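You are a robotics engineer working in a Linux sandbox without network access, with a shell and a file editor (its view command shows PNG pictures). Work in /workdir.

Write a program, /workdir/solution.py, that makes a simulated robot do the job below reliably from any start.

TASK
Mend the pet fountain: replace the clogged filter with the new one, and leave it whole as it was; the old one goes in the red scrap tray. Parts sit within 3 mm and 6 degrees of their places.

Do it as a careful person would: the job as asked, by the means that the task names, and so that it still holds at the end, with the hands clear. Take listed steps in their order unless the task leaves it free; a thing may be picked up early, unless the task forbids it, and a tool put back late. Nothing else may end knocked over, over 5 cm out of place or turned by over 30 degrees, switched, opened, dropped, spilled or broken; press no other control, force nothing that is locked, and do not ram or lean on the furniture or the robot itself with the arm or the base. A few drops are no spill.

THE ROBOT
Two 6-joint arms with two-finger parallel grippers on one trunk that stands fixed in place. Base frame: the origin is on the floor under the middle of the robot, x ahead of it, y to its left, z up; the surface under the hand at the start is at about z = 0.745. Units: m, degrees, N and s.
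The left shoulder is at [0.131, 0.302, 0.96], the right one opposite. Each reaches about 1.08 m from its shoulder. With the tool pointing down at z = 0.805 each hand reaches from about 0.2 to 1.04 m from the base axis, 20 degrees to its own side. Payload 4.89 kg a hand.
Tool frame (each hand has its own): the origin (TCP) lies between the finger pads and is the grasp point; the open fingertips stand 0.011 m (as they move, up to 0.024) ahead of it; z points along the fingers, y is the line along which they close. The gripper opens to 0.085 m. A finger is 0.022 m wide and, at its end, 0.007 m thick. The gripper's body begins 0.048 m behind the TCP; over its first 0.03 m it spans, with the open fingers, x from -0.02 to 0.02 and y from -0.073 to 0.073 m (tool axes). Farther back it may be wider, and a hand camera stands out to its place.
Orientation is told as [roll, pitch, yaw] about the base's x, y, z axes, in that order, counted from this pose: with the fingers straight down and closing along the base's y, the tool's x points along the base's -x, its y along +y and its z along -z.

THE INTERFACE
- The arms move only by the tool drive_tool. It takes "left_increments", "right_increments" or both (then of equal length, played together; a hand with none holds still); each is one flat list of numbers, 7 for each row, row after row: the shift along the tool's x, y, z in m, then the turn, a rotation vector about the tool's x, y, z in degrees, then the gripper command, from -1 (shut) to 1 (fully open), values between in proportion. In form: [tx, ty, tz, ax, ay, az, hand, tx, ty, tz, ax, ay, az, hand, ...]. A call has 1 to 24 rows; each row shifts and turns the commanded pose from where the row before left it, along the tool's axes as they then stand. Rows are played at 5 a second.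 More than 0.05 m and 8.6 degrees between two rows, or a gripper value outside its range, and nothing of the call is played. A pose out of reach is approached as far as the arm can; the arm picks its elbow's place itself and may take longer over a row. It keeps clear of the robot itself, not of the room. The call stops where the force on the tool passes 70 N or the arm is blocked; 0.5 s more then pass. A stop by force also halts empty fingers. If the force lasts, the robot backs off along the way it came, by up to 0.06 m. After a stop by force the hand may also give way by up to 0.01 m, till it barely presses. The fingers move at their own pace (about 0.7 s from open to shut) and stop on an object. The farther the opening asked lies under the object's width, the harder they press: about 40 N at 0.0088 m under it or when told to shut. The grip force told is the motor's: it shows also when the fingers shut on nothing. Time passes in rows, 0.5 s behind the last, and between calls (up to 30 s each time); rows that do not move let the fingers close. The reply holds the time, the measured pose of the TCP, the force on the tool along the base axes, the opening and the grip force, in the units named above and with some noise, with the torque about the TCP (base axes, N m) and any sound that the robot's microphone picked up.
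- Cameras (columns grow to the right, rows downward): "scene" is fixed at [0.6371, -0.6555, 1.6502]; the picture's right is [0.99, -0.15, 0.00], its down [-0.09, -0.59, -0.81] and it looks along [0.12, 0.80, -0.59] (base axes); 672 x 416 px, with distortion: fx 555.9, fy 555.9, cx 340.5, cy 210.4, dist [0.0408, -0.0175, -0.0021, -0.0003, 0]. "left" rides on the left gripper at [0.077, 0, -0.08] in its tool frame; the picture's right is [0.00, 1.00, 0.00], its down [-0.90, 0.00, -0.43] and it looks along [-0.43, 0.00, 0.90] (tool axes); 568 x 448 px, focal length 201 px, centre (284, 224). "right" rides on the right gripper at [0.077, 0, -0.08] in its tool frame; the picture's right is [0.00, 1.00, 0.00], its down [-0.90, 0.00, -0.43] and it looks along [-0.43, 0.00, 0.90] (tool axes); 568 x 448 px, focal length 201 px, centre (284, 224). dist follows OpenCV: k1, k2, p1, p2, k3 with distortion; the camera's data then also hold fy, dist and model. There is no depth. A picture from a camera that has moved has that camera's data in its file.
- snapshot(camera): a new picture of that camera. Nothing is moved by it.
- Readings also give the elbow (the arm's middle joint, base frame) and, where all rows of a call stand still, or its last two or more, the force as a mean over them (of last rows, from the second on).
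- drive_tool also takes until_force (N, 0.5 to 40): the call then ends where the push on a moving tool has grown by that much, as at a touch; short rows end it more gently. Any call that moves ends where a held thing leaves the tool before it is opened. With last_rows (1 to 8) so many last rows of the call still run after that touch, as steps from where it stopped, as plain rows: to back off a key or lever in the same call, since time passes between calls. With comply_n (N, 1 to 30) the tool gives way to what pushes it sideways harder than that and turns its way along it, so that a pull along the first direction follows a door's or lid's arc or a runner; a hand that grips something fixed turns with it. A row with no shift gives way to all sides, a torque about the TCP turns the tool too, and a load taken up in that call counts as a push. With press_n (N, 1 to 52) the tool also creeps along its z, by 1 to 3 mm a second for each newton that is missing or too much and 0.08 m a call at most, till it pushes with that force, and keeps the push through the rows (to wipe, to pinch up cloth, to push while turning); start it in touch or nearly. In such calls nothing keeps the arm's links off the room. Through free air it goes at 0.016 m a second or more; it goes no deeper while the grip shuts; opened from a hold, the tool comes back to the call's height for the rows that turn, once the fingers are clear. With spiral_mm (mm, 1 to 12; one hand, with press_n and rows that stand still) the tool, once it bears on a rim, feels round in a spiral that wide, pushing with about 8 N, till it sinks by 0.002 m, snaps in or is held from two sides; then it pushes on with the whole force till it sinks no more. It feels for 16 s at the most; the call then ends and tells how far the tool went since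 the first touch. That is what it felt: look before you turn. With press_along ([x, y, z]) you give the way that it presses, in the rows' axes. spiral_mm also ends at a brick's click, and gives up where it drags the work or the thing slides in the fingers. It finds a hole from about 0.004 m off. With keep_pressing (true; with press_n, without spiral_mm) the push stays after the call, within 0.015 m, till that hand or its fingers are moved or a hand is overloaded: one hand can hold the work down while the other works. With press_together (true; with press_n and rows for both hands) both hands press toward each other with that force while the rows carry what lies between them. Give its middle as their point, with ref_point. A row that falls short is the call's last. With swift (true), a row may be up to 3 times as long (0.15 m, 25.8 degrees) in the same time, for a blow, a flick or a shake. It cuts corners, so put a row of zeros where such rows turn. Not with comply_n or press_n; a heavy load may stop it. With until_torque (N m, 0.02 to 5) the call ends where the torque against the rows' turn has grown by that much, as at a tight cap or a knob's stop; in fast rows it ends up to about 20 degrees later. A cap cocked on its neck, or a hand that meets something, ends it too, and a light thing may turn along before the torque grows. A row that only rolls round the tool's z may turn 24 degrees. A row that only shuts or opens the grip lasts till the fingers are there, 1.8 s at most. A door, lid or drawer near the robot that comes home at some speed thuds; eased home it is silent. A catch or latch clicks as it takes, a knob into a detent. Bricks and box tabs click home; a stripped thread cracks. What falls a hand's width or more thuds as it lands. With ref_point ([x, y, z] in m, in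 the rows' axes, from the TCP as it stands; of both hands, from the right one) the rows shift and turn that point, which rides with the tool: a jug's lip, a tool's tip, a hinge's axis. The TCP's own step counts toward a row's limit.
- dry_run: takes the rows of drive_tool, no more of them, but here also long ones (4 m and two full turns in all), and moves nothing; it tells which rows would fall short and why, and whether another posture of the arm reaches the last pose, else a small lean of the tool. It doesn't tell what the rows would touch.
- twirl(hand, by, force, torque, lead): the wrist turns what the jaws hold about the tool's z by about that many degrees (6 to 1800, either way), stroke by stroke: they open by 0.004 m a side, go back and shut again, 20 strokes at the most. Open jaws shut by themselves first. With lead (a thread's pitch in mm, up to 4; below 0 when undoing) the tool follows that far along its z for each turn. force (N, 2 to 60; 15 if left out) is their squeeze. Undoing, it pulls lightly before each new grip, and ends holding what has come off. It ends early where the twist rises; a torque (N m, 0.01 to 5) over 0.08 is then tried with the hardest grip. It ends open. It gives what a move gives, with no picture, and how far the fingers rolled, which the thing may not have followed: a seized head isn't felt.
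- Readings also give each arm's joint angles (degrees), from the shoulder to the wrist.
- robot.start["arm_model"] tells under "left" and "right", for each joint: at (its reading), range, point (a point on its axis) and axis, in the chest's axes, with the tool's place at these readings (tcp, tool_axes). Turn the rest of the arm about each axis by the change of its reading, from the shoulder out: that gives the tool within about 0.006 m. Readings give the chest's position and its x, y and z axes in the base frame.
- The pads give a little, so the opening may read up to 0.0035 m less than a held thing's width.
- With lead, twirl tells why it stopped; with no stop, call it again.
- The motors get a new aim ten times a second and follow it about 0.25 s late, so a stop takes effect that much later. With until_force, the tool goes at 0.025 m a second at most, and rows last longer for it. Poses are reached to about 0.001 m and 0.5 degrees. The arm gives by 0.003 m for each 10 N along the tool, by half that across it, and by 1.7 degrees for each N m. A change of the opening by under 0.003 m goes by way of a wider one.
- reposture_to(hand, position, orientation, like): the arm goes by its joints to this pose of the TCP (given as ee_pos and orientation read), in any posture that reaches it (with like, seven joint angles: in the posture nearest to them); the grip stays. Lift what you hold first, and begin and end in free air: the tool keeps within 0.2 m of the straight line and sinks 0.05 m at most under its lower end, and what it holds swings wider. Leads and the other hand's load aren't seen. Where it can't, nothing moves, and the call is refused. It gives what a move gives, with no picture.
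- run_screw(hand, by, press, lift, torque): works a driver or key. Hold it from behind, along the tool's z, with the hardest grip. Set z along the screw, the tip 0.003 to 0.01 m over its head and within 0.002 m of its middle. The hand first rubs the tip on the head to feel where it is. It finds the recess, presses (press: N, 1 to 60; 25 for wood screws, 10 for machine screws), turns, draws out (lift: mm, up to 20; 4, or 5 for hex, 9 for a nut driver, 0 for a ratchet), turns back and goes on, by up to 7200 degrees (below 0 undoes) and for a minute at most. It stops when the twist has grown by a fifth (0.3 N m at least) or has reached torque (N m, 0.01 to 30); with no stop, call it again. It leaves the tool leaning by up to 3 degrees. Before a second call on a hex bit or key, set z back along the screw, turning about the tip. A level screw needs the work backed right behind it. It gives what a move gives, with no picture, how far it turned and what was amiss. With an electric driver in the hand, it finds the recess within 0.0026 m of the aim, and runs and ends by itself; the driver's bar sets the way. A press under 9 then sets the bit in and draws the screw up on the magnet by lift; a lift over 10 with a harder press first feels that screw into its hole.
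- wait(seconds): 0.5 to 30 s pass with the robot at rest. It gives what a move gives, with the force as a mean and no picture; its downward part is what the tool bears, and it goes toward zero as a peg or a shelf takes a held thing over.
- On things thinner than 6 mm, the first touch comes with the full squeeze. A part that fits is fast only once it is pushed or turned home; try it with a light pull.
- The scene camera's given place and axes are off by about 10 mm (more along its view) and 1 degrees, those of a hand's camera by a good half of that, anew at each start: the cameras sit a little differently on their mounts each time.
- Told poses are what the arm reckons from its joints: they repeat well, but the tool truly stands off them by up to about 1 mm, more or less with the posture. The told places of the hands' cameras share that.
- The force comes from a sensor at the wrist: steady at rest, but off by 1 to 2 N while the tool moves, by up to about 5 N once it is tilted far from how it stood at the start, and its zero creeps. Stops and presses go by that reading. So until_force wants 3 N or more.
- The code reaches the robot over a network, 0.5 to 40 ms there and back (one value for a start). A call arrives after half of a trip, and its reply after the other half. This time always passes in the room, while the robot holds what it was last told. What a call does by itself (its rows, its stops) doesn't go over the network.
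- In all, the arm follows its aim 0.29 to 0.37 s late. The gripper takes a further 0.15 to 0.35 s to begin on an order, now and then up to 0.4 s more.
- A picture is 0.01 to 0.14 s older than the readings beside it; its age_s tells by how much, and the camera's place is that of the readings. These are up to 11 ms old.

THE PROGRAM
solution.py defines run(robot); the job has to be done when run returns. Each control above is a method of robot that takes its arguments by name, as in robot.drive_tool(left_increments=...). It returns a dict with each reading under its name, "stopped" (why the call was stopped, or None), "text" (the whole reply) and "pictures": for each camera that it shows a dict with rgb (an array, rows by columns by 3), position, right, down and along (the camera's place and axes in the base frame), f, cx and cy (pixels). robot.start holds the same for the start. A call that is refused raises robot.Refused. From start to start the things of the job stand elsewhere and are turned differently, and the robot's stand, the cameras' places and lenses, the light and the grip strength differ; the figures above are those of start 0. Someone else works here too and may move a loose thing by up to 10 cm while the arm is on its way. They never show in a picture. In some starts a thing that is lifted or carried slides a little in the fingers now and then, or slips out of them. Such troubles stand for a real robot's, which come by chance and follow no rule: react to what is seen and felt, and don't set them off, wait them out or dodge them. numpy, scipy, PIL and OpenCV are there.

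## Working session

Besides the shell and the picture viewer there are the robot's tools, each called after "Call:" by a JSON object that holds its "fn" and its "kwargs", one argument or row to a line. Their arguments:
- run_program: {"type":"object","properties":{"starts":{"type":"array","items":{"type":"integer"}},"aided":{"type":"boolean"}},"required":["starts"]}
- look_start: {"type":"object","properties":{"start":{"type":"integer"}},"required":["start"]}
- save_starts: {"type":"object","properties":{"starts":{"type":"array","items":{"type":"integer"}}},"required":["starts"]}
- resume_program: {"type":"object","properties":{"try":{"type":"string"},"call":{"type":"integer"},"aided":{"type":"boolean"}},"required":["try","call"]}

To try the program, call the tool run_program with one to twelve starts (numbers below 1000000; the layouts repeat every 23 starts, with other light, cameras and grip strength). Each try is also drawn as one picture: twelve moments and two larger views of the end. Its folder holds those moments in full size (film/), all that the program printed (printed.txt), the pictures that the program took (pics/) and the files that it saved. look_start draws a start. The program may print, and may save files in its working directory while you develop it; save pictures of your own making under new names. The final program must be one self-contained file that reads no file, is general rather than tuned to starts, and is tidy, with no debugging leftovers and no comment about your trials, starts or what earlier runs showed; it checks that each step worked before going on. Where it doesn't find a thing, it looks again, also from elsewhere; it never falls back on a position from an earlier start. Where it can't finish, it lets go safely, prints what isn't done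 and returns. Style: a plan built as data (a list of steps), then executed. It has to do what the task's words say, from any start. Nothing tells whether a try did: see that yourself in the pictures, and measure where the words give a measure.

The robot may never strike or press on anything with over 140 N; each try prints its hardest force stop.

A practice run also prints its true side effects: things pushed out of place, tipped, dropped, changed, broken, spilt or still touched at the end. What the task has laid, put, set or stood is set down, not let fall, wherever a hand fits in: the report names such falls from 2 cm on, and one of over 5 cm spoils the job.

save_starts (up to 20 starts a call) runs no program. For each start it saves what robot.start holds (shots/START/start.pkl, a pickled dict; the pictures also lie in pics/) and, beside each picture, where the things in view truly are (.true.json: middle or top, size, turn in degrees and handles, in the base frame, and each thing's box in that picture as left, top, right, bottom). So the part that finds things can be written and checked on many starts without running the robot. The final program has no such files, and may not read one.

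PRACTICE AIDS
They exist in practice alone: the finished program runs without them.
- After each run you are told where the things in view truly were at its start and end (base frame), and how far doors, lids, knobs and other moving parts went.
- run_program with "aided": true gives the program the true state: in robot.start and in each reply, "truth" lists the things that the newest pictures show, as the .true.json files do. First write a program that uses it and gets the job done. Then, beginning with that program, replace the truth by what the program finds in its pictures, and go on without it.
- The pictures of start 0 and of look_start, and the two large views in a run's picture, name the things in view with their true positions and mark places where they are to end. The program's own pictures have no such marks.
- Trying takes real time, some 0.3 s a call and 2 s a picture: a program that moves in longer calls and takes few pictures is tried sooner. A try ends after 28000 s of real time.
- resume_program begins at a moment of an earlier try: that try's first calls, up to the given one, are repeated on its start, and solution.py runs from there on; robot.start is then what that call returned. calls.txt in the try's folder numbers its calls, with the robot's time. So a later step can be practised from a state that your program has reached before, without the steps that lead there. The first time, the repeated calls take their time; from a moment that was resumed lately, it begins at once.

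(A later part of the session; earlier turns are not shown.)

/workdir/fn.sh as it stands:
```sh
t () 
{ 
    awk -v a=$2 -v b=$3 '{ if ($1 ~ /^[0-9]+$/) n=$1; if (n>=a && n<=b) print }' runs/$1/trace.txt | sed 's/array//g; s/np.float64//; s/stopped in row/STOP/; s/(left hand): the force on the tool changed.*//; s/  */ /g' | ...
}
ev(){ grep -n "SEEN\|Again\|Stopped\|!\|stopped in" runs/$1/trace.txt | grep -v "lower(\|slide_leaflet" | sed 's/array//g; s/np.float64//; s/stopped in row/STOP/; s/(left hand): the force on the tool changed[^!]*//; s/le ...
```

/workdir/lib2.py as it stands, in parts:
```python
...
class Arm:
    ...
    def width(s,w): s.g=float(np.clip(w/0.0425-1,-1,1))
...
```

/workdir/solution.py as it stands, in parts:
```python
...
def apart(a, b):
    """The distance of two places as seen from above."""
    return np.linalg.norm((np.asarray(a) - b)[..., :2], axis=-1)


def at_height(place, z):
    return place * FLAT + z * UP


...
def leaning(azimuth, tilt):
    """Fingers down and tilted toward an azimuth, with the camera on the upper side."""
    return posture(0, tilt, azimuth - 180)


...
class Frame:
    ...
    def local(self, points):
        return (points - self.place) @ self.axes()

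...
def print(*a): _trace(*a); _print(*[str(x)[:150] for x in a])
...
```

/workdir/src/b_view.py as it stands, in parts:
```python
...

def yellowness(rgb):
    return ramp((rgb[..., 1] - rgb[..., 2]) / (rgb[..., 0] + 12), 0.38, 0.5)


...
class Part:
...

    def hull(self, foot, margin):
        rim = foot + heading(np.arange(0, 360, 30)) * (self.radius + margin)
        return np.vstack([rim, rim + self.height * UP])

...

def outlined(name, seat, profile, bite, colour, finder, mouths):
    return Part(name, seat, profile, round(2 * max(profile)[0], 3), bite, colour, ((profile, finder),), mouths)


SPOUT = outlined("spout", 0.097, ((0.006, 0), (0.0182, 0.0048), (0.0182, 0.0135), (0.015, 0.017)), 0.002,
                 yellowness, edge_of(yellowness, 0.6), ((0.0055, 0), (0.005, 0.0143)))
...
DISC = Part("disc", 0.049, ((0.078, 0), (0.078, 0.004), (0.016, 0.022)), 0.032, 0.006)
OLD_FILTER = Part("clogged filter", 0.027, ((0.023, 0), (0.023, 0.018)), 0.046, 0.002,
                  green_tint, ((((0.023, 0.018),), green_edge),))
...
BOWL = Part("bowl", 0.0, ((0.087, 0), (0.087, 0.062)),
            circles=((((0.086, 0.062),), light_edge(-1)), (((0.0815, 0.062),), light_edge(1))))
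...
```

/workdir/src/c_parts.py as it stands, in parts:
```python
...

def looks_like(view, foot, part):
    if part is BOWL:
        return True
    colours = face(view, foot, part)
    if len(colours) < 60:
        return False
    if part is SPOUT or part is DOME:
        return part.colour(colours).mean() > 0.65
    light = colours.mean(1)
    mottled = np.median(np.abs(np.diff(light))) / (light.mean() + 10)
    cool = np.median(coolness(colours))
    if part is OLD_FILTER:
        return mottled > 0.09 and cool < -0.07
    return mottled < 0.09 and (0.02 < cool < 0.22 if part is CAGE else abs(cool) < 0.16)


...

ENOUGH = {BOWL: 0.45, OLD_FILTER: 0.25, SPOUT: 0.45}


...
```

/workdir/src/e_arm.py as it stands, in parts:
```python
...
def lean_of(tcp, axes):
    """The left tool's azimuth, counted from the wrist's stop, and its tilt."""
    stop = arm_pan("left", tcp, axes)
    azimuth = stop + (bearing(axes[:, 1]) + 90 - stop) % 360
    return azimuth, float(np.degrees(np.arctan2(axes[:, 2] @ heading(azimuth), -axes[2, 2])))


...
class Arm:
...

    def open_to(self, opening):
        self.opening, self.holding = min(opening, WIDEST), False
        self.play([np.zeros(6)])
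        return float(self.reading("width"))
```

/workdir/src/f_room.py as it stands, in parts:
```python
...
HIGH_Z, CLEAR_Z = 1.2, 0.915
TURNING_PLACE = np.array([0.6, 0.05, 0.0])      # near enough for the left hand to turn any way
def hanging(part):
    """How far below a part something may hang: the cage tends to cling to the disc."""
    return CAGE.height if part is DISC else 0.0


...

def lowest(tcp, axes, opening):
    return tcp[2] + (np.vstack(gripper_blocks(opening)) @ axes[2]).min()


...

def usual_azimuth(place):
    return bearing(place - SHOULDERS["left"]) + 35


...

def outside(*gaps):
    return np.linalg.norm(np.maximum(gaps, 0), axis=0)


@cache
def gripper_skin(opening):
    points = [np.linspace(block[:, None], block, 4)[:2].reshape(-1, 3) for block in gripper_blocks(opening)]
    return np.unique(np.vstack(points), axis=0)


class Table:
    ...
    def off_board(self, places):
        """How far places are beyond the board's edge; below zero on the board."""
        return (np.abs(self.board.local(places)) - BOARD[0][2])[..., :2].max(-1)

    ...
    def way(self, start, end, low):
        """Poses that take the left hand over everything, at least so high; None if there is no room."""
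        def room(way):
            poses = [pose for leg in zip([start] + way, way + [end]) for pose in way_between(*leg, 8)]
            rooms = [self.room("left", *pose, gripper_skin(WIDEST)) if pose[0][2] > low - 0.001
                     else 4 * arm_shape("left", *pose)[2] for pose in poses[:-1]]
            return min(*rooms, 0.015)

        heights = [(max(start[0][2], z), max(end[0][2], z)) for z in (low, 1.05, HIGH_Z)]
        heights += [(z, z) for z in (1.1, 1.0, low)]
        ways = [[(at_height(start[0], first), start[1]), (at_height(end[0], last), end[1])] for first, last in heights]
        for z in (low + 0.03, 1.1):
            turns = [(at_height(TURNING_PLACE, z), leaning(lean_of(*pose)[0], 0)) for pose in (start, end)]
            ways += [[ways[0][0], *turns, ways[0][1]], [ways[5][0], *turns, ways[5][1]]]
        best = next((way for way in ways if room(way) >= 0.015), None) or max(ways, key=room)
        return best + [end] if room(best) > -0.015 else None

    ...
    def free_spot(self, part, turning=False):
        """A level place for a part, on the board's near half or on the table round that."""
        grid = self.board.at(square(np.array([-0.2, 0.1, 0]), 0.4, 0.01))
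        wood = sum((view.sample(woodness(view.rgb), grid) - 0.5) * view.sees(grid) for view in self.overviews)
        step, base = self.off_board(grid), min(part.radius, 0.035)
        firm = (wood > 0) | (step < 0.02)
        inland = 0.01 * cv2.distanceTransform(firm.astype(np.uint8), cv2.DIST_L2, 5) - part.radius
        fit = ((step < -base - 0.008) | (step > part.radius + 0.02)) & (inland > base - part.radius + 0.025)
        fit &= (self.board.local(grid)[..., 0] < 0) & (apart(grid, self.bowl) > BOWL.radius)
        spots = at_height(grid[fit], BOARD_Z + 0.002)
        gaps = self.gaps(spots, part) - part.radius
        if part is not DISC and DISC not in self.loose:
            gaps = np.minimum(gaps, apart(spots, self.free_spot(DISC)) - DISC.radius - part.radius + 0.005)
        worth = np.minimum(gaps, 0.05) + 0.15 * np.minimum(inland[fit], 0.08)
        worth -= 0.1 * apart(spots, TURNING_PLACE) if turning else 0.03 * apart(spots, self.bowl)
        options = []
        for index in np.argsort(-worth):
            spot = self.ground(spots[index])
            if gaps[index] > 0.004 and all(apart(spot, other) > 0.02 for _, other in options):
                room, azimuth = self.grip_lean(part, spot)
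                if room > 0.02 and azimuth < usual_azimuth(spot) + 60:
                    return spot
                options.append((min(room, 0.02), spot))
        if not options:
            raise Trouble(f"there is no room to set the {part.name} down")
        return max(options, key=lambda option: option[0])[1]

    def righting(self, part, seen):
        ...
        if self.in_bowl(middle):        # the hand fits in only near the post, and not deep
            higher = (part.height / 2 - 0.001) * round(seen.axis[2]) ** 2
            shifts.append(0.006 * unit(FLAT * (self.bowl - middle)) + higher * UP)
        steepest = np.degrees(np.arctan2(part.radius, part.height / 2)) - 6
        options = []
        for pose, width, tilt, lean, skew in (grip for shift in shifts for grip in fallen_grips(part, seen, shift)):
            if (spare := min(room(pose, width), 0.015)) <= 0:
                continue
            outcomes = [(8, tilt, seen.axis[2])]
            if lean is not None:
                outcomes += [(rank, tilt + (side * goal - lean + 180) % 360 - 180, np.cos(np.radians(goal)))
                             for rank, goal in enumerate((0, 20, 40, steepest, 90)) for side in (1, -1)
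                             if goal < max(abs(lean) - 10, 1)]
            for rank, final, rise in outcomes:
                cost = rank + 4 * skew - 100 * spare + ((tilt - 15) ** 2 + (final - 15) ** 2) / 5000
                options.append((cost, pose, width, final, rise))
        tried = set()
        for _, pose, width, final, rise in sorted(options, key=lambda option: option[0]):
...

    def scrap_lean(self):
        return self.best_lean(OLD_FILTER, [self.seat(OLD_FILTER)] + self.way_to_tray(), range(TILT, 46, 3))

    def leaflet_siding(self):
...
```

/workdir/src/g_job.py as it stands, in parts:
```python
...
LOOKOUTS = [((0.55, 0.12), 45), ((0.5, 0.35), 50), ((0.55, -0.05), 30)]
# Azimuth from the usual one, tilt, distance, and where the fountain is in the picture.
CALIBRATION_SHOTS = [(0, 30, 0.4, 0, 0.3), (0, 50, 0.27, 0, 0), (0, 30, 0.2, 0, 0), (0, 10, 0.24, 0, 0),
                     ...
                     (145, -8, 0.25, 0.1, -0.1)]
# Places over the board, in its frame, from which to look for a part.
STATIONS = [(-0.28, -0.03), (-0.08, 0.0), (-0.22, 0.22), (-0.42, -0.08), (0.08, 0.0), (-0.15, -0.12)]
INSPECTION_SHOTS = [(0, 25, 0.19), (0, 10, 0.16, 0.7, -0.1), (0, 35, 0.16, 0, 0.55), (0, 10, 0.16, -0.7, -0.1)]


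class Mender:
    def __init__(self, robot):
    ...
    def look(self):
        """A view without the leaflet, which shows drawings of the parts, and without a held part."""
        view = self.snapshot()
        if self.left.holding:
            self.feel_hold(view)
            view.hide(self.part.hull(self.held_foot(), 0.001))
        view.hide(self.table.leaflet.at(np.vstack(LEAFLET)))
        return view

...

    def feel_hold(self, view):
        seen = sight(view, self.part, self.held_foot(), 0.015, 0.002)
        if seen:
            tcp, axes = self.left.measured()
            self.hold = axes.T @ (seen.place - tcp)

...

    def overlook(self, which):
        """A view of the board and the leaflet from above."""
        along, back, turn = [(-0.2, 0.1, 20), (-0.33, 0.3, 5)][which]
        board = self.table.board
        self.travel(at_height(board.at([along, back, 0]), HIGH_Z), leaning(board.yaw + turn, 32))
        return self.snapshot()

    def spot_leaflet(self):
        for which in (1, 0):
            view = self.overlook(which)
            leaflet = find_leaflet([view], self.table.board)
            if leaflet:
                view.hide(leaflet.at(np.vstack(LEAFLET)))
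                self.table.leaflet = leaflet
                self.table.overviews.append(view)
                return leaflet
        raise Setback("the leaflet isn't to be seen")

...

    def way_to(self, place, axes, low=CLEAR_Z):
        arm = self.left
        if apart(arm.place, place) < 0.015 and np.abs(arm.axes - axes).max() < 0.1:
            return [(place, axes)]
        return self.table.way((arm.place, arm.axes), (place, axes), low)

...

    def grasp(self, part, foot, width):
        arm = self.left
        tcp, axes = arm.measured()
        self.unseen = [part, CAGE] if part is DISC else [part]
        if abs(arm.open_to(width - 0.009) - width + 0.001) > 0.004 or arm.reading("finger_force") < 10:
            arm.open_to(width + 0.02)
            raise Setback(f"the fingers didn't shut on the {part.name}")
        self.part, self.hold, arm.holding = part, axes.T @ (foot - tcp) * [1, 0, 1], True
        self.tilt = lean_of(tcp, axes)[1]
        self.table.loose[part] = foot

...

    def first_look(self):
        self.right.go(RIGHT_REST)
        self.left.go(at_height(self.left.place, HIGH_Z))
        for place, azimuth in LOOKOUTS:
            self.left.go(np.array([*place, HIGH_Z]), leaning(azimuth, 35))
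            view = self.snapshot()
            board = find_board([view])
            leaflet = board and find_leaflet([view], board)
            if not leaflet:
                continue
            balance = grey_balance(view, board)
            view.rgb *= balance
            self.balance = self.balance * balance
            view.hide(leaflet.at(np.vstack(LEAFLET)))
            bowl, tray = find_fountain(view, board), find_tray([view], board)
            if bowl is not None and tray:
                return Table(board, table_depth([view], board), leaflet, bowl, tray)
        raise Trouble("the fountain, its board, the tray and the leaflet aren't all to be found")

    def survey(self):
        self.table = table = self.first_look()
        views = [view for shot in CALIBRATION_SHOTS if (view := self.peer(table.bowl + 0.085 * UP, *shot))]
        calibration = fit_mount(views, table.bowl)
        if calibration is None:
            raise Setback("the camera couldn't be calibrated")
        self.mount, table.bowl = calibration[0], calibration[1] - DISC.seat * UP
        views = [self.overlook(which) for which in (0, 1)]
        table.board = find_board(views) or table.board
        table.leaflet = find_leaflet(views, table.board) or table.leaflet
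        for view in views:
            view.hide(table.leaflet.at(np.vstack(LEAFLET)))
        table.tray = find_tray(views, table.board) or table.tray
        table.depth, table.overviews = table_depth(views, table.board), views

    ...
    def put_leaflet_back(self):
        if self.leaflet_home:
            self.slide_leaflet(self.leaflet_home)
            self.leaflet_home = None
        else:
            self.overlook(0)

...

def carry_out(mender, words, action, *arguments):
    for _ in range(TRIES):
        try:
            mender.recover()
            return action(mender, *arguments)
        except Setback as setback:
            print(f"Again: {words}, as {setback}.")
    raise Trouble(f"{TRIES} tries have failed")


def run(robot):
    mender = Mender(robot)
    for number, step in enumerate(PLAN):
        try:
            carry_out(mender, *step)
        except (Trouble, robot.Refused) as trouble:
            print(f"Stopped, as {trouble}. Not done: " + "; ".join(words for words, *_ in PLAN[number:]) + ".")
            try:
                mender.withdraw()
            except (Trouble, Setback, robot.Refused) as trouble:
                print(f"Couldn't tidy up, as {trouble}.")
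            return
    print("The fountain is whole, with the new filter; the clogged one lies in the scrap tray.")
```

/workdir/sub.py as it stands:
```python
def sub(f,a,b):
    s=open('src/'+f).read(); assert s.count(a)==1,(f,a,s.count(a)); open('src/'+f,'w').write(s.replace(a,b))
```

View /workdir/runs/029_start73/film.png

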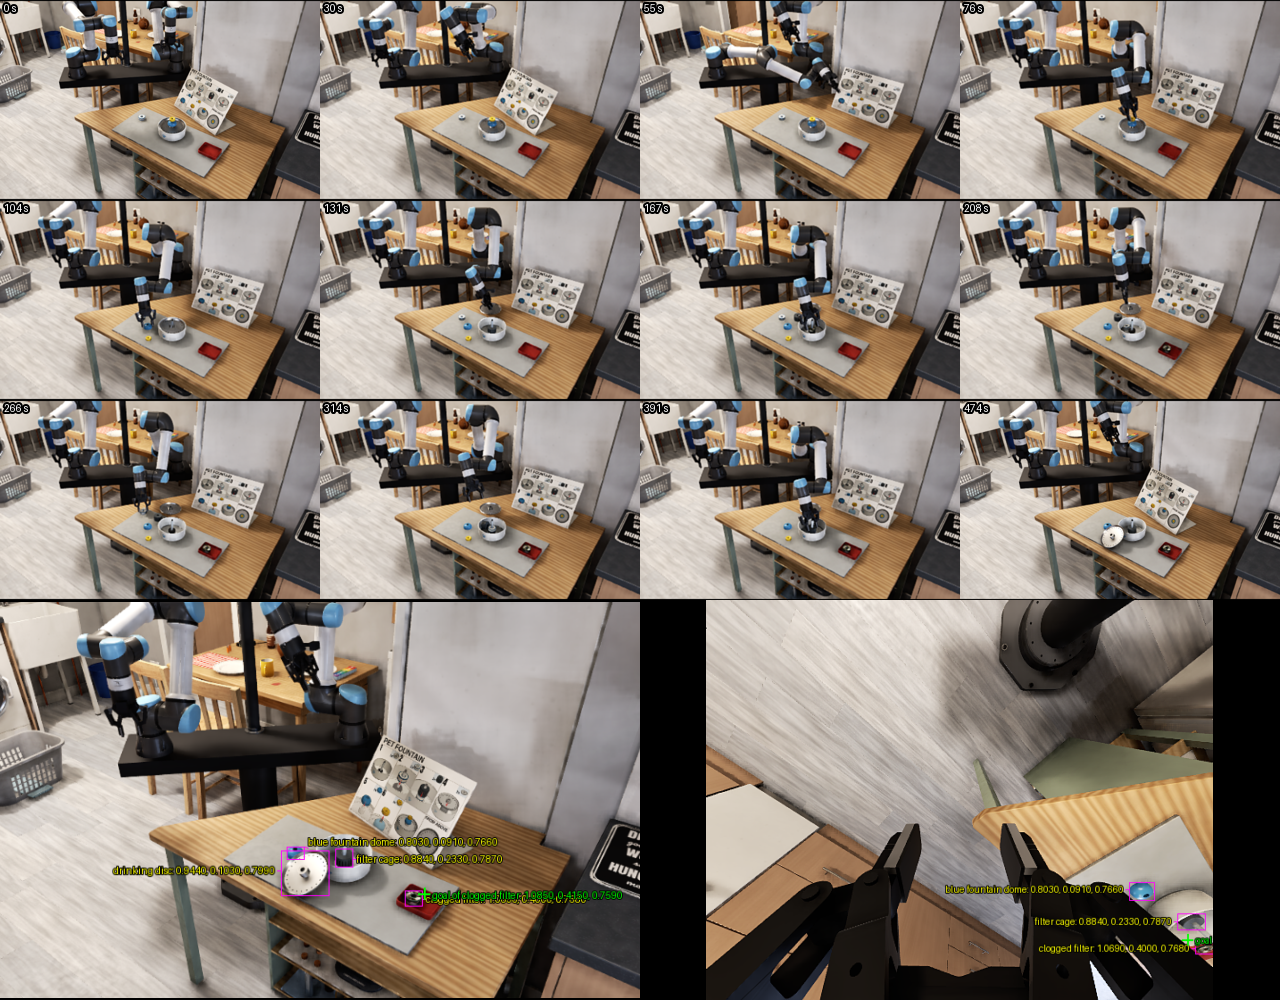

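```bash
cd /workdir && python - <<'E'
from sub import sub
sub('b_view.py','''def yellowness(rgb):''','''# Measures of colour that depend little on the light.

def yellowness(rgb):''')
sub('b_view.py','''    def hull(self, foot, margin):
''','''    def hull(self, foot, margin):
        """The corners of a prism round it when it stands there."""
''')
sub('b_view.py','''def outlined(name, seat, profile, bite, colour, finder, mouths):
''','''def outlined(name, seat, profile, bite, colour, finder, mouths):
    """A part that is found by its outline and gripped where it is widest."""
''')
sub('c_parts.py','''def looks_like(view, foot, part):
''','''def looks_like(view, foot, part):
    """Whether the top of what stands there has the part's colour and texture."""
''')
sub('c_parts.py','''ENOUGH = {BOWL: 0.45, OLD_FILTER: 0.25, SPOUT: 0.45}
''','''ENOUGH = {BOWL: 0.45, OLD_FILTER: 0.25, SPOUT: 0.45}       # their edges are faint or often hidden
''')
sub('f_room.py','the cage tends to cling to the disc','the cage may cling to the disc')
sub('f_room.py','''def lowest(tcp, axes, opening):
''','''def lowest(tcp, axes, opening):
    """The height of the gripper's lowest corner."""
''')
sub('f_room.py','''def usual_azimuth(place):
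''','''def usual_azimuth(place):
    """The azimuth toward which the left hand leans most easily at a place."""
''')
sub('f_room.py','''def outside(*gaps):
''','''def outside(*gaps):
    """The distance from a body, given those from its sides."""
''')
sub('f_room.py','''def gripper_skin(opening):
''','''def gripper_skin(opening):
    """Points all over the gripper, in the tool's frame."""
''')
sub('f_room.py','''        heights = [(max(start[0][2], z), max(end[0][2], z)) for z in (low, 1.05, HIGH_Z)]
        heights += [(z, z) for z in (1.1, 1.0, low)]
        ways = [[(at_height(start[0], first), start[1]), (at_height(end[0], last), end[1])] for first, last in heights]
        for z in (low + 0.03, 1.1):
            turns = [(at_height(TURNING_PLACE, z), leaning(lean_of(*pose)[0], 0)) for pose in (start, end)]
            ways += [[ways[0][0], *turns, ways[0][1]], [ways[5][0], *turns, ways[5][1]]]
''','''        def at_least(z):
            return [(at_height(tcp, max(tcp[2], z)), axes) for tcp, axes in (start, end)]

        def level(z):
            return [(at_height(tcp, z), axes) for tcp, axes in (start, end)]

        ways = [at_least(z) for z in (low, 1.05, HIGH_Z)] + [level(z) for z in (1.1, 1.0, low)]
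        for z in (low + 0.03, 1.1):
            turns = [(at_height(TURNING_PLACE, z), leaning(lean_of(*pose)[0], 0)) for pose in (start, end)]
            ways += [[first, *turns, last] for first, last in (at_least(low), level(low))]
''')
sub('f_room.py','''        step, base = self.off_board(grid), min(part.radius, 0.035)
        firm = (wood > 0) | (step < 0.02)
        inland = 0.01 * cv2.distanceTransform(firm.astype(np.uint8), cv2.DIST_L2, 5) - part.radius
        fit = ((step < -base - 0.008) | (step > part.radius + 0.02)) & (inland > base - part.radius + 0.025)
        fit &= (self.board.local(grid)[..., 0] < 0) & (apart(grid, self.bowl) > BOWL.radius)
''','''        off_board, base = self.off_board(grid), min(part.radius, 0.035)
        firm = (wood > 0) | (off_board < 0.02)
        inland = 0.01 * cv2.distanceTransform(firm.astype(np.uint8), cv2.DIST_L2, 5) - part.radius
        level = (off_board < -base - 0.008) | (off_board > part.radius + 0.02)
        near = (self.board.local(grid)[..., 0] < 0) & (apart(grid, self.bowl) > BOWL.radius)
        fit = level & near & (inland > base - part.radius + 0.025)
''')
sub('f_room.py','''        if part is not DISC and DISC not in self.loose:
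            gaps =''','''        if part is not DISC and DISC not in self.loose:        # keep the best spot for the widest part
            gaps =''')
sub('f_room.py','''            outcomes = [(8, tilt, seen.axis[2])]
''','''            outcomes = [(8, tilt, seen.axis[2])]        # a rank, the hand's last tilt and the rise of the part's axis
''')
sub('f_room.py','''    def scrap_lean(self):
''','''    def scrap_lean(self):
        """The room and lean for taking the clogged filter from its seat to the tray."""
''')
sub('g_job.py','''# Azimuth from the usual one''','''# Places of the hand over the board, in its frame, and its azimuth from the board's.
BOARD_OVERLOOK, LEAFLET_OVERLOOK = (-0.2, 0.1, 20), (-0.33, 0.3, 5)
# Azimuth from the usual one''')
sub('g_job.py','''tilt, distance, and where the fountain is in the picture.''','''tilt, distance, and where the target is in the picture.''')
sub('g_job.py','''# Places over the board, in its frame, from which to look for a part.
STATIONS = [(-0.28, -0.03), (-0.08, 0.0), (-0.22, 0.22), (-0.42, -0.08), (0.08, 0.0), (-0.15, -0.12)]
INSPECTION_SHOTS = [(0, 25, 0.19), (0, 10, 0.16, 0.7, -0.1), (0, 35, 0.16, 0, 0.55), (0, 10, 0.16, -0.7, -0.1)]
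''','''INSPECTION_SHOTS = [(0, 25, 0.19), (0, 10, 0.16, 0.7, -0.1), (0, 35, 0.16, 0, 0.55), (0, 10, 0.16, -0.7, -0.1)]
# Places on and round the board, in its frame, at which to look for a part.
STATIONS = [(-0.28, -0.03), (-0.08, 0.0), (-0.22, 0.22), (-0.42, -0.08), (0.08, 0.0), (-0.15, -0.12)]
''')
sub('g_job.py','''    def overlook(self, which):
        """A view of the board and the leaflet from above."""
        along, back, turn = [(-0.2, 0.1, 20), (-0.33, 0.3, 5)][which]
''','''    def overlook(self, along, back, turn):
        """A view of the board and the leaflet from above."""
''')
sub('g_job.py','''        for which in (1, 0):
            view = self.overlook(which)
''','''        for overlook in (LEAFLET_OVERLOOK, BOARD_OVERLOOK):
            view = self.overlook(*overlook)
''')
sub('g_job.py','views = [self.overlook(which) for which in (0, 1)]','views = [self.overlook(*BOARD_OVERLOOK), self.overlook(*LEAFLET_OVERLOOK)]')
sub('g_job.py','self.overlook(0)','self.overlook(*BOARD_OVERLOOK)')
sub('g_job.py','''    def feel_hold(self, view):
''','''    def feel_hold(self, view):
        """See where the held part is now; it may slide in the fingers."""
''')
s=open('src/g_job.py').read().replace('feel_hold','check_hold'); open('src/g_job.py','w').write(s)
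sub('g_job.py','''    def grasp(self, part, foot, width):
''','''    def grasp(self, part, foot, width):
        """Shut the fingers and check that they stop at the part's width."""
''')
sub('g_job.py','''    def first_look(self):
''','''    def first_look(self):
        """Find the things on the table roughly, with the camera as it is told."""
''')
sub('g_job.py','''    def way_to(self, place, axes, low=CLEAR_Z):
''','''    def way_to(self, place, axes, low=CLEAR_Z):
        """The poses by which the left hand gets to this one, or None."""
''')
sub('e_arm.py','''    def open_to(self, opening):
''','''    def open_to(self, opening):
        """Move the fingers; returns the opening that they reach."""
''')
sub('g_job.py','''def carry_out(mender, words, action, *arguments):
''','''def carry_out(mender, words, action, *arguments):
    """Do one step; after a setback, first look after what may have fallen, then do it again."""
''')
sub('g_job.py','''        except (Trouble, robot.Refused) as trouble:
            print(f"Stopped''','''        except Exception as trouble:
            print(f"Stopped''')
E
./build.sh dev; awk 'length>120 {print FILENAME": "FNR": "length}' src/*.py; python - <<'E'
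import ast,re
s=''.join(open('/workdir/src/'+f).read() for f in sorted(__import__('os').listdir('/workdir/src')) if f.endswith('.py'))
t=ast.parse(s)
names=[n.name for n in ast.walk(t) if isinstance(n,(ast.FunctionDef,ast.ClassDef))]+[x.id for n in t.body if isinstance(n,ast.Assign) for tt in n.targets for x in ast.walk(tt) if isinstance(x,ast.Name)]
print([n for n in names if len(re.findall(r'\b'+n+r'\b',s))<2])
E
grep -c "" solution.py
```

```text
1842 solution.py
[]
1842
```

Call:
{"fn": "run_program", "kwargs": {
  "starts": [78,79,80,81,82,83,84,85,86,87,88,89]
}}

```text
start 78: the program ran to its end; ended at 301 s after 201 calls; force stops 0; side effects: none; picture: runs/030_start78/film.png
truly, at the start (base frame, m): new filter middle [0.766, 0.021, 0.764], turned 34.0 degrees; drinking disc middle [0.884, 0.233, 0.815], turned 45.0 degrees; blue fountain dome middle [0.884, 0.233, 0.837], turned 45.0 degrees; yellow spout middle [0.884, 0.233, 0.86], turned 45.0 degrees; pet scrap top [1.085, 0.414, 0.759], turned 45.0 degrees
truly, at the end (base frame, m): drinking disc middle [0.884, 0.234, 0.815], turned 44.0 degrees; blue fountain dome middle [0.884, 0.233, 0.837], turned 47.0 degrees; yellow spout middle [0.884, 0.233, 0.86], turned 45.0 degrees; clogged filter middle [1.07, 0.399, 0.768], turned 50.0 degrees; pet scrap top [1.085, 0.414, 0.759], turned 45.0 degrees
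The fountain is whole, with the new filter; the clogged one lies in the scrap tray.

start 79: the program ran to its end; ended at 338 s after 234 calls; force stops 0; side effects: none; picture: runs/030_start79/film.png
truly, at the start (base frame, m): new filter middle [0.829, -0.027, 0.764], turned -26.0 degrees; drinking disc middle [0.884, 0.233, 0.815], turned 45.0 degrees; blue fountain dome middle [0.884, 0.233, 0.837], turned 45.0 degrees; yellow spout middle [0.884, 0.233, 0.86], turned 45.0 degrees; pet scrap top [1.085, 0.414, 0.759], turned 45.0 degrees; pet fountain leaflet middle [0.691, 0.455, 0.878], turned 45.0 degrees
truly, at the end (base frame, m): drinking disc middle [0.884, 0.234, 0.815], turned 45.0 degrees; blue fountain dome middle [0.884, 0.233, 0.837], turned 44.0 degrees; yellow spout middle [0.884, 0.233, 0.86], turned 48.0 degrees; clogged filter middle [1.07, 0.399, 0.768], turned 50.0 degrees; pet scrap top [1.085, 0.414, 0.759], turned 45.0 degrees
The fountain is whole, with the new filter; the clogged one lies in the scrap tray.

start 80: the program ran to its end; ended at 300 s after 206 calls; force stops 0; side effects: none; picture: runs/030_start80/film.png
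truly, at the start (base frame, m): new filter middle [0.667, 0.021, 0.764], turned 55.0 degrees; drinking disc middle [0.884, 0.233, 0.815], turned 45.0 degrees; blue fountain dome middle [0.884, 0.233, 0.837], turned 45.0 degrees; yellow spout middle [0.884, 0.233, 0.86], turned 45.0 degrees; pet scrap top [1.085, 0.414, 0.759], turned 45.0 degrees; pet fountain leaflet middle [0.72, 0.457, 0.878], turned 44.0 degrees
truly, at the end (base frame, m): drinking disc middle [0.884, 0.233, 0.815], turned 24.0 degrees; blue fountain dome middle [0.883, 0.233, 0.837], turned 43.0 degrees; yellow spout middle [0.884, 0.233, 0.86], turned 43.0 degrees; clogged filter middle [1.069, 0.401, 0.768], turned 51.0 degrees; pet scrap top [1.084, 0.414, 0.759], turned 45.0 degrees
The fountain is whole, with the new filter; the clogged one lies in the scrap tray.

start 81: the program ran to its end; ended at 347 s after 245 calls; force stops 0; side effects: none; picture: runs/030_start81/film.png
truly, at the start (base frame, m): new filter middle [0.728, -0.066, 0.764], turned -82.0 degrees; drinking disc middle [0.884, 0.233, 0.815], turned 45.0 degrees; blue fountain dome middle [0.884, 0.233, 0.837], turned 45.0 degrees; yellow spout middle [0.884, 0.233, 0.86], turned 45.0 degrees; pet scrap top [1.085, 0.414, 0.759], turned 45.0 degrees
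truly, at the end (base frame, m): drinking disc middle [0.884, 0.234, 0.815], turned 59.0 degrees; blue fountain dome middle [0.883, 0.233, 0.837], turned 43.0 degrees; yellow spout middle [0.884, 0.233, 0.86], turned 44.0 degrees; clogged filter middle [1.069, 0.4, 0.768], turned 48.0 degrees; pet scrap top [1.084, 0.415, 0.759], turned 45.0 degrees
The fountain is whole, with the new filter; the clogged one lies in the scrap tray.

start 82: the program ran to its end; ended at 297 s after 204 calls; force stops 0; side effects: none; picture: runs/030_start82/film.png
truly, at the start (base frame, m): new filter middle [0.709, 0.122, 0.764], turned -22.0 degrees; drinking disc middle [0.884, 0.233, 0.815], turned 45.0 degrees; blue fountain dome middle [0.884, 0.233, 0.837], turned 45.0 degrees; yellow spout middle [0.884, 0.233, 0.86], turned 45.0 degrees; pet scrap top [1.085, 0.414, 0.759], turned 45.0 degrees
truly, at the end (base frame, m): drinking disc middle [0.884, 0.233, 0.815], turned 36.0 degrees; blue fountain dome middle [0.884, 0.233, 0.837], turned 44.0 degrees; yellow spout middle [0.883, 0.233, 0.86], turned 46.0 degrees; clogged filter middle [1.068, 0.401, 0.768], turned 50.0 degrees; pet scrap top [1.084, 0.415, 0.759], turned 45.0 degrees
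The fountain is whole, with the new filter; the clogged one lies in the scrap tray.

start 83: the program ran to its end; ended at 330 s after 226 calls; force stops 0; side effects: none; picture: runs/030_start83/film.png
truly, at the start (base frame, m): new filter middle [0.815, -0.025, 0.764], turned -122.0 degrees; drinking disc middle [0.919, 0.198, 0.815], turned 45.0 degrees; blue fountain dome middle [0.919, 0.198, 0.837], turned 45.0 degrees; yellow spout middle [0.919, 0.198, 0.86], turned 45.0 degrees; pet scrap top [1.121, 0.378, 0.759], turned 45.0 degrees
truly, at the end (base frame, m): drinking disc middle [0.92, 0.199, 0.815], turned 57.0 degrees; blue fountain dome middle [0.92, 0.197, 0.837], turned 31.0 degrees; yellow spout middle [0.919, 0.198, 0.86], turned 32.0 degrees; clogged filter middle [1.102, 0.363, 0.768], turned 37.0 degrees; pet scrap top [1.119, 0.379, 0.759], turned 44.0 degrees
Again: fit the dome, as it slipped out of the fingers.
The fountain is whole, with the new filter; the clogged one lies in the scrap tray.

start 84: the program ran to its end; ended at 446 s after 304 calls; force stops 0; side effects: none; picture: runs/030_start84/film.png
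truly, at the start (base frame, m): new filter middle [0.825, -0.023, 0.764], turned 101.0 degrees; drinking disc middle [0.884, 0.233, 0.815], turned 45.0 degrees; blue fountain dome middle [0.884, 0.233, 0.837], turned 45.0 degrees; yellow spout middle [0.884, 0.233, 0.86], turned 45.0 degrees; pet scrap top [1.085, 0.414, 0.759], turned 45.0 degrees
truly, at the end (base frame, m): drinking disc middle [0.883, 0.234, 0.815], turned 56.0 degrees; blue fountain dome middle [0.883, 0.233, 0.837], turned 44.0 degrees; yellow spout middle [0.883, 0.233, 0.86], turned 93.0 degrees; clogged filter middle [1.071, 0.399, 0.768], turned 50.0 degrees; pet scrap top [1.085, 0.414, 0.759], turned 45.0 degrees
Again: survey the table and calibrate the camera, as the camera couldn't be calibrated.
Again: push the spout home, as the spout has moved.
Again: push the spout home, as the spout stood in a tight place.
The fountain is whole, with the new filter; the clogged one lies in the scrap tray.

start 85: the program ran to its end; ended at 337 s after 232 calls; force stops 0; side effects: none; picture: runs/030_start85/film.png
truly, at the start (base frame, m): new filter middle [0.641, -0.026, 0.754], turned -72.0 degrees; drinking disc middle [0.884, 0.233, 0.815], turned 45.0 degrees; blue fountain dome middle [0.884, 0.233, 0.837], turned 45.0 degrees; yellow spout middle [0.884, 0.233, 0.86], turned 45.0 degrees; pet scrap top [1.085, 0.414, 0.759], turned 45.0 degrees
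truly, at the end (base frame, m): drinking disc middle [0.884, 0.234, 0.815], turned 42.0 degrees; blue fountain dome middle [0.884, 0.233, 0.837], turned 43.0 degrees; yellow spout middle [0.884, 0.233, 0.86], turned 46.0 degrees; clogged filter middle [1.07, 0.398, 0.768], turned 50.0 degrees; pet scrap top [1.085, 0.414, 0.759], turned 45.0 degrees
The fountain is whole, with the new filter; the clogged one lies in the scrap tray.

start 86: the program ran to its end; ended at 583 s after 393 calls; force stops 0; side effects: none; picture: runs/030_start86/film.png
truly, at the start (base frame, m): new filter middle [0.762, 0.039, 0.764], turned -144.0 degrees; drinking disc middle [0.884, 0.233, 0.815], turned 45.0 degrees; blue fountain dome middle [0.884, 0.233, 0.837], turned 45.0 degrees; yellow spout middle [0.884, 0.233, 0.86], turned 45.0 degrees; pet scrap top [1.085, 0.414, 0.759], turned 45.0 degrees; pet fountain leaflet middle [0.68, 0.467, 0.878], turned 56.0 degrees
truly, at the end (base frame, m): drinking disc middle [0.885, 0.238, 0.815], turned 41.0 degrees; blue fountain dome middle [0.886, 0.238, 0.837], turned 46.0 degrees; yellow spout middle [0.886, 0.238, 0.86], turned 49.0 degrees; clogged filter middle [1.069, 0.399, 0.768], turned 50.0 degrees; pet scrap top [1.085, 0.414, 0.759], turned 45.0 degrees
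Again: take off the cage, as the fingers met something by the cage.
The fountain is whole, with the new filter; the clogged one lies in the scrap tray.

start 87: the program ran to its end; ended at 367 s after 243 calls; force stops 0; side effects: none; picture: runs/030_start87/film.png
truly, at the start (base frame, m): new filter middle [0.671, 0.091, 0.764], turned -131.0 degrees; drinking disc middle [0.884, 0.233, 0.815], turned 45.0 degrees; blue fountain dome middle [0.884, 0.233, 0.837], turned 45.0 degrees; yellow spout middle [0.884, 0.233, 0.86], turned 45.0 degrees; pet scrap top [1.085, 0.414, 0.759], turned 45.0 degrees; pet fountain leaflet middle [0.692, 0.452, 0.878], turned 49.0 degrees
truly, at the end (base frame, m): drinking disc middle [0.883, 0.233, 0.815], turned 35.0 degrees; blue fountain dome middle [0.884, 0.232, 0.837], turned 46.0 degrees; yellow spout middle [0.884, 0.233, 0.86], turned 82.0 degrees; clogged filter middle [1.07, 0.399, 0.768], turned 50.0 degrees; pet scrap top [1.085, 0.414, 0.759], turned 45.0 degrees
Again: push the spout home, as the spout has moved.
The fountain is whole, with the new filter; the clogged one lies in the scrap tray.

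start 88: the program ran to its end; ended at 342 s after 240 calls; force stops 0; side effects: none; picture: runs/030_start88/film.png
truly, at the start (base frame, m): new filter middle [0.636, 0.09, 0.764], turned 40.0 degrees; drinking disc middle [0.849, 0.339, 0.815], turned 45.0 degrees; blue fountain dome middle [0.849, 0.339, 0.837], turned 45.0 degrees; yellow spout middle [0.849, 0.339, 0.86], turned 45.0 degrees; pet scrap top [1.05, 0.52, 0.759], turned 45.0 degrees; pet fountain leaflet middle [0.671, 0.566, 0.878], turned 34.0 degrees
truly, at the end (base frame, m): drinking disc middle [0.847, 0.339, 0.815], turned 45.0 degrees; blue fountain dome middle [0.848, 0.34, 0.837], turned 44.0 degrees; yellow spout middle [0.848, 0.339, 0.86], turned 45.0 degrees; clogged filter middle [1.034, 0.505, 0.768], turned 50.0 degrees; pet scrap top [1.049, 0.52, 0.759], turned 45.0 degrees
The fountain is whole, with the new filter; the clogged one lies in the scrap tray.

start 89: the program ran to its end; ended at 356 s after 256 calls; force stops 0; side effects: none; picture: runs/030_start89/film.png
truly, at the start (base frame, m): new filter middle [0.764, -0.048, 0.764], turned -66.0 degrees; drinking disc middle [0.884, 0.233, 0.815], turned 45.0 degrees; blue fountain dome middle [0.884, 0.233, 0.837], turned 45.0 degrees; yellow spout middle [0.884, 0.233, 0.86], turned 45.0 degrees; pet scrap top [1.085, 0.414, 0.759], turned 45.0 degrees; pet fountain leaflet middle [0.684, 0.434, 0.878], turned 41.0 degrees
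truly, at the end (base frame, m): drinking disc middle [0.885, 0.233, 0.815], turned 55.0 degrees; blue fountain dome middle [0.884, 0.233, 0.837], turned 45.0 degrees; yellow spout middle [0.884, 0.233, 0.86], turned 48.0 degrees; clogged filter middle [1.07, 0.399, 0.768], turned 50.0 degrees; pet scrap top [1.085, 0.414, 0.759], turned 45.0 degrees
Again: fit the dome, as it slipped out of the fingers.
The fountain is whole, with the new filter; the clogged one lies in the scrap tray.
```

```bash
cd /workdir; . ./fn.sh; ev 030_start86 230; echo; ev 030_start84 200; echo; ev 030_start87 200
```

```text
 49 80.4 l take_off(spout)/pick(spout)/lift/carry [0.8804, 0.2316, 0.9028] F [0.9, 2.6, 0.6] !heard: pop
144 216.7 l take_off(cage)/pick(cage)/locate(cage)/recover(cage)/stand_up(cage)/move_out(cage) [0.6374, 0.1031, 0.7808] F [2.7, 3.7, 1.9] {'until_force': 3} STOP 9 
196 281.6 l take_off(cage)/pick(cage)/locate(cage)/recover(cage)/stand_up(cage)/move_out(cage)/descend(cage) [0.8865, 0.2329, 0.8115] F [-0.1, -0.8, 0.6] {'until_force': 6} STOP 8 
Again: take off the cage, as the fingers met something by the cage.
277 381.4 l scrap(clogged)/carry [1.0661, 0.3987, 0.7857] F [0.7, 2.8, 2.0] {'until_force': 3} STOP 13 
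294 405.1 l fit(new)/slide_on(new)/push_home(new) [0.8816, 0.2328, 0.8089] F [0.6, 3.0, 0.3] {'until_force': 8} STOP 21 
311 427.1 l fit_cage/fit(cage)/slide_on(cage)/push_home(cage) [0.8823, 0.233, 0.8549] F [0.8, 2.8, 0.4] {'until_force': 8} STOP 14 
312 447.5 l fit_cage/fit(cage)/slide_on(cage)/push_home(cage) [0.8816, 0.2352, 0.8057] F [-1.0, 8.6, 9.6] {'press_n': 8, 'spiral_mm': 4, 'press_along': [-0.5030199466302352, 0.003016882060581913, 0.8642695364958481]} !the left too
335 479.5 l fit(disc)/slide_on(disc)/push_home(disc) [0.8815, 0.2356, 0.8827] F [1.3, 2.1, -0.4] {'until_force': 8} STOP 15 
336 499.6 l fit(disc)/slide_on(disc)/push_home(disc) [0.8813, 0.237, 0.8367] F [5.5, 1.5, 5.8] {'press_n': 8, 'spiral_mm': 4, 'press_along': [-0.49545866843240755, -0.004548123192429587, 0.868619607452314]} !the left tool went sin
354 520.8 l fit(dome)/slide_on(dome)/push_home(dome) [0.8835, 0.2375, 0.851] F [1.4, 2.2, 1.7] {'until_force': 8} STOP 13 
372 539.9 l fit(spout)/slide_on(spout)/push_home(spout) [0.883, 0.2357, 0.8865] F [0.0, 3.4, 1.4] {'until_force': 15} STOP 7 
373 543.0 l fit(spout)/slide_on(spout)/push_home(spout) [0.8823, 0.2358, 0.8804] F [0.3, 2.4, 2.3] {'press_n': 15, 'spiral_mm': 4, 'press_along': [-0.49999999999999994, -0.0, 0.8660254037844386]} STOP 2 (left hand): it sank and be

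Again: survey the table and calibrate the camera, as the camera couldn't be calibrated.
 71 108.8 l take_off(spout)/pick(spout)/lift/carry [0.8798, 0.2306, 0.9039] F [2.3, 2.2, -2.2] !heard: pop
128 185.6 l scrap(clogged)/carry [1.0672, 0.3969, 0.7862] F [1.8, 1.4, -0.6] {'until_force': 3} STOP 13 
147 211.0 l fit(new)/slide_on(new)/push_home(new) [0.8798, 0.2311, 0.8091] F [1.6, 1.9, -0.5] {'until_force': 8} STOP 21 
180 255.6 l fit_cage/fit(cage)/slide_on(cage)/push_home(cage) [0.8798, 0.2319, 0.8057] F [2.8, 1.9, -0.8] {'until_force': 8} STOP 23 
199 281.6 l fit(disc)/slide_on(disc)/push_home(disc) [0.8792, 0.2315, 0.835] F [2.7, 1.3, -2.9] {'until_force': 8} STOP 24 
221 309.7 l fit(dome)/slide_on(dome)/push_home(dome) [0.8798, 0.231, 0.8511] F [2.7, 1.6, -0.6] {'until_force': 8} STOP 12 
Again: push the spout home, as the spout has moved.
248 361.6 l fit(spout)/pick(spout)/move_out(spout) [0.6169, 0.073, 0.7811] F [1.6, 0.0, -0.2] {'until_force': 3} STOP 9 
Again: push the spout home, as the spout stood in a tight place.
284 406.4 l fit(spout)/slide_on(spout)/push_home(spout) [0.8795, 0.231, 0.8767] F [-0.4, 2.6, 9.7] {'until_force': 15} !heard: snap

 49 83.0 l take_off(spout)/pick(spout)/lift/carry [0.8805, 0.2292, 0.9016] F [-0.7, -0.1, 0.5] !heard: pop
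102 153.6 l scrap(clogged)/carry [1.0659, 0.3962, 0.7855] F [-0.9, -0.6, 2.8] {'until_force': 3} STOP 13 
119 178.0 l fit(new)/slide_on(new)/push_home(new) [0.8804, 0.2318, 0.8086] F [-2.1, 0.3, 2.6] {'until_force': 8} STOP 21 
154 228.4 l fit_cage/fit(cage)/slide_on(cage)/push_home(cage) [0.8814, 0.2317, 0.8062] F [-0.9, 0.6, 2.4] {'until_force': 8} STOP 24 
177 262.3 l fit(disc)/slide_on(disc)/push_home(disc) [0.8793, 0.2303, 0.881] F [-1.8, 0.8, 0.6] {'until_force': 8} STOP 15 
178 270.4 l fit(disc)/slide_on(disc)/push_home(disc) [0.8775, 0.2298, 0.8359] F [-0.8, 0.5, 2.3] {'press_n': 8, 'spiral_mm': 4, 'press_along': [-0.4999999999999999, 0.0030229928013398716, 0.8660201276
196 291.6 l fit(dome)/slide_on(dome)/push_home(dome) [0.8815, 0.231, 0.8521] F [-1.2, 0.6, 2.9] {'until_force': 8} STOP 13 
Again: push the spout home, as the spout has moved.
220 316.7 l fit(spout)/slide_on(spout)/push_home(spout) [0.8814, 0.2303, 0.8851] F [-1.0, 0.3, 1.0] {'until_force': 15} STOP 7 
221 319.2 l fit(spout)/slide_on(spout)/push_home(spout) [0.8804, 0.2303, 0.8788] F [-1.6, 1.4, 2.7] {'press_n': 15, 'spiral_mm': 4, 'press_along': [-0.5045276238150191, -0.004520707875185631, 0.863383
222 320.6 l fit(spout)/slide_on(spout)/push_home(spout) [0.8804, 0.2304, 0.8788] F [-1.2, 1.3, 3.6] {'until_force': 15} STOP 2 
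223 326.4 l fit(spout)/slide_on(spout)/push_home(spout) [0.8792, 0.2306, 0.8788] F [-2.3, 0.4, 4.6] {'press_n': 15, 'spiral_mm': 4, 'press_along': [-0.5165333288666417, 0.002988929910669652, 0.8562618
```

```bash
cd /workdir && . ./fn.sh; t 030_start86 76 150 175 | grep -v "travel \[" | cut -c1-175
```

```text
 76 114.5 l take_off(disc)/pick(disc) [0.8806, 0.2314, 0.8823] F [0.7, 2.4, 1.3] w 0.0544 0.0 
 sight disc [0.884 0.234 0.804] 0.015 -> (([0.8841, 0.234 , 0.8031]), (1.0), 0.2)
 78 117.2 l take_off(disc)/pick(disc)/descend(disc) [0.8808, 0.2308, 0.8363] F [0.7, 1.4, 0.5] w 0.0544 0.2 {'until_force': 6} 
 sight disc [0.884 0.234 0.804] 0.015 -> (([0.884 , 0.2342, 0.8035]), (1.0), 0.0)
 80 119.3 l take_off(disc)/pick(disc)/grasp(disc)/open_to [0.88, 0.2312, 0.8359] F [1.9, 3.5, 1.3] w 0.0312 36.2 
 81 121.6 l take_off(disc)/pick(disc)/lift/carry [0.8804, 0.2312, 0.942] F [0.1, 1.9, -0.8] w 0.0312 35.9 
 sight disc [0.554 0.236 0.909] 0.015 -> (([0.554, 0.236, 0.907]), (1.0), 1.6)
 86 129.2 l take_off(disc)/lower(disc)/carry [0.5528, 0.2323, 0.8636] F [0.6, 1.3, 0.3] w 0.0308 36.0 
 87 133.5 l take_off(disc)/lower(disc)/carry [0.5529, 0.2325, 0.781] F [0.3, 1.1, -0.1] w 0.0308 35.9 {'until_force': 3} STOP 19 
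 88 134.8 l take_off(disc)/let_go(disc)/open_to [0.553, 0.2326, 0.7811] F [0.3, 1.5, 1.3] w 0.0524 0.1 
 89 136.2 l take_off(disc)/let_go(disc) [0.5524, 0.2326, 0.8613] F [0.3, 1.2, 0.4] w 0.0524 0.1 
 sight disc [0.555 0.237 0.745] 0.02 -> (([0.5548, 0.2362, 0.7447]), (1.0), 0.1)
 sight bowl [0.885 0.233 0.755] 0.01 -> (([0.8845, 0.2338, 0.755 ]), 0.86, 0.0)
 sight cage [0.884 0.234 0.77 ] 0.02 -> None
 sight cage [0.884 0.234 0.77 ] 0.13 -> None
 sight bowl [0.884 0.234 0.755] 0.01 -> (([0.8842, 0.2334, 0.755 ]), 0.99, 0.0)
 sight cage [0.884 0.233 0.77 ] 0.01 -> (([0.8898, 0.2349, 0.7697]), 0.6, 0.0)
 sight cage [0.884 0.234 0.755] 0.25 -> None
 sight cage [0.884 0.233 0.804] 0.09 -> None
 sight bowl [0.884 0.233 0.755] 0.01 -> (([0.8841, 0.2342, 0.7549]), 0.85, 0.0)
 sight cage [0.884 0.234 0.77 ] 0.01 -> None
 sight cage [ 0.733 -0.011 0.755] 0.25 -> None
 sight cage [0.884 0.234 0.804] 0.09 -> None
139 204.9 l take_off(cage)/pick(cage)/locate(cage)/recover(cage)/stand_up(cage)/move_out(cage)/descend(cage) [0.8794, 0.2378, 0.8491] F [0.6, 1.1, -0.4] w 0.0704 0.0 {'until_f
140 206.8 l take_off(cage)/pick(cage)/locate(cage)/recover(cage)/stand_up(cage)/move_out(cage)/grasp(cage)/open_to [0.8793, 0.2379, 0.8492] F [0.5, 0.1, 0.5] w 0.054 36.4 
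144 216.7 l take_off(cage)/pick(cage)/locate(cage)/recover(cage)/stand_up(cage)/move_out(cage) [0.6374, 0.1031, 0.7808] F [2.7, 3.7, 1.9] w 0.0536 35.0 {'until_force': 3} STOP
145 218.0 l take_off(cage)/pick(cage)/locate(cage)/recover(cage)/stand_up(cage)/move_out(cage)/open_to [0.6374, 0.1031, 0.7808] F [2.4, 3.5, 1.1] w 0.0796 0.0 
146 219.4 l take_off(cage)/pick(cage)/locate(cage)/recover(cage)/stand_up(cage)/move_out(cage) [0.6377, 0.1032, 0.8611] F [2.7, 3.4, 0.7] w 0.0796 0.1 
 sight bowl [0.884 0.234 0.755] 0.01 -> (([0.8847, 0.2347, 0.7548]), 0.96, 0.0)
 sight cage [0.885 0.235 0.77 ] 0.01 -> None
 sight cage [0.66 0.1 0.755] 0.25 -> None
 sight cage [0.885 0.235 0.804] 0.09 -> None
```

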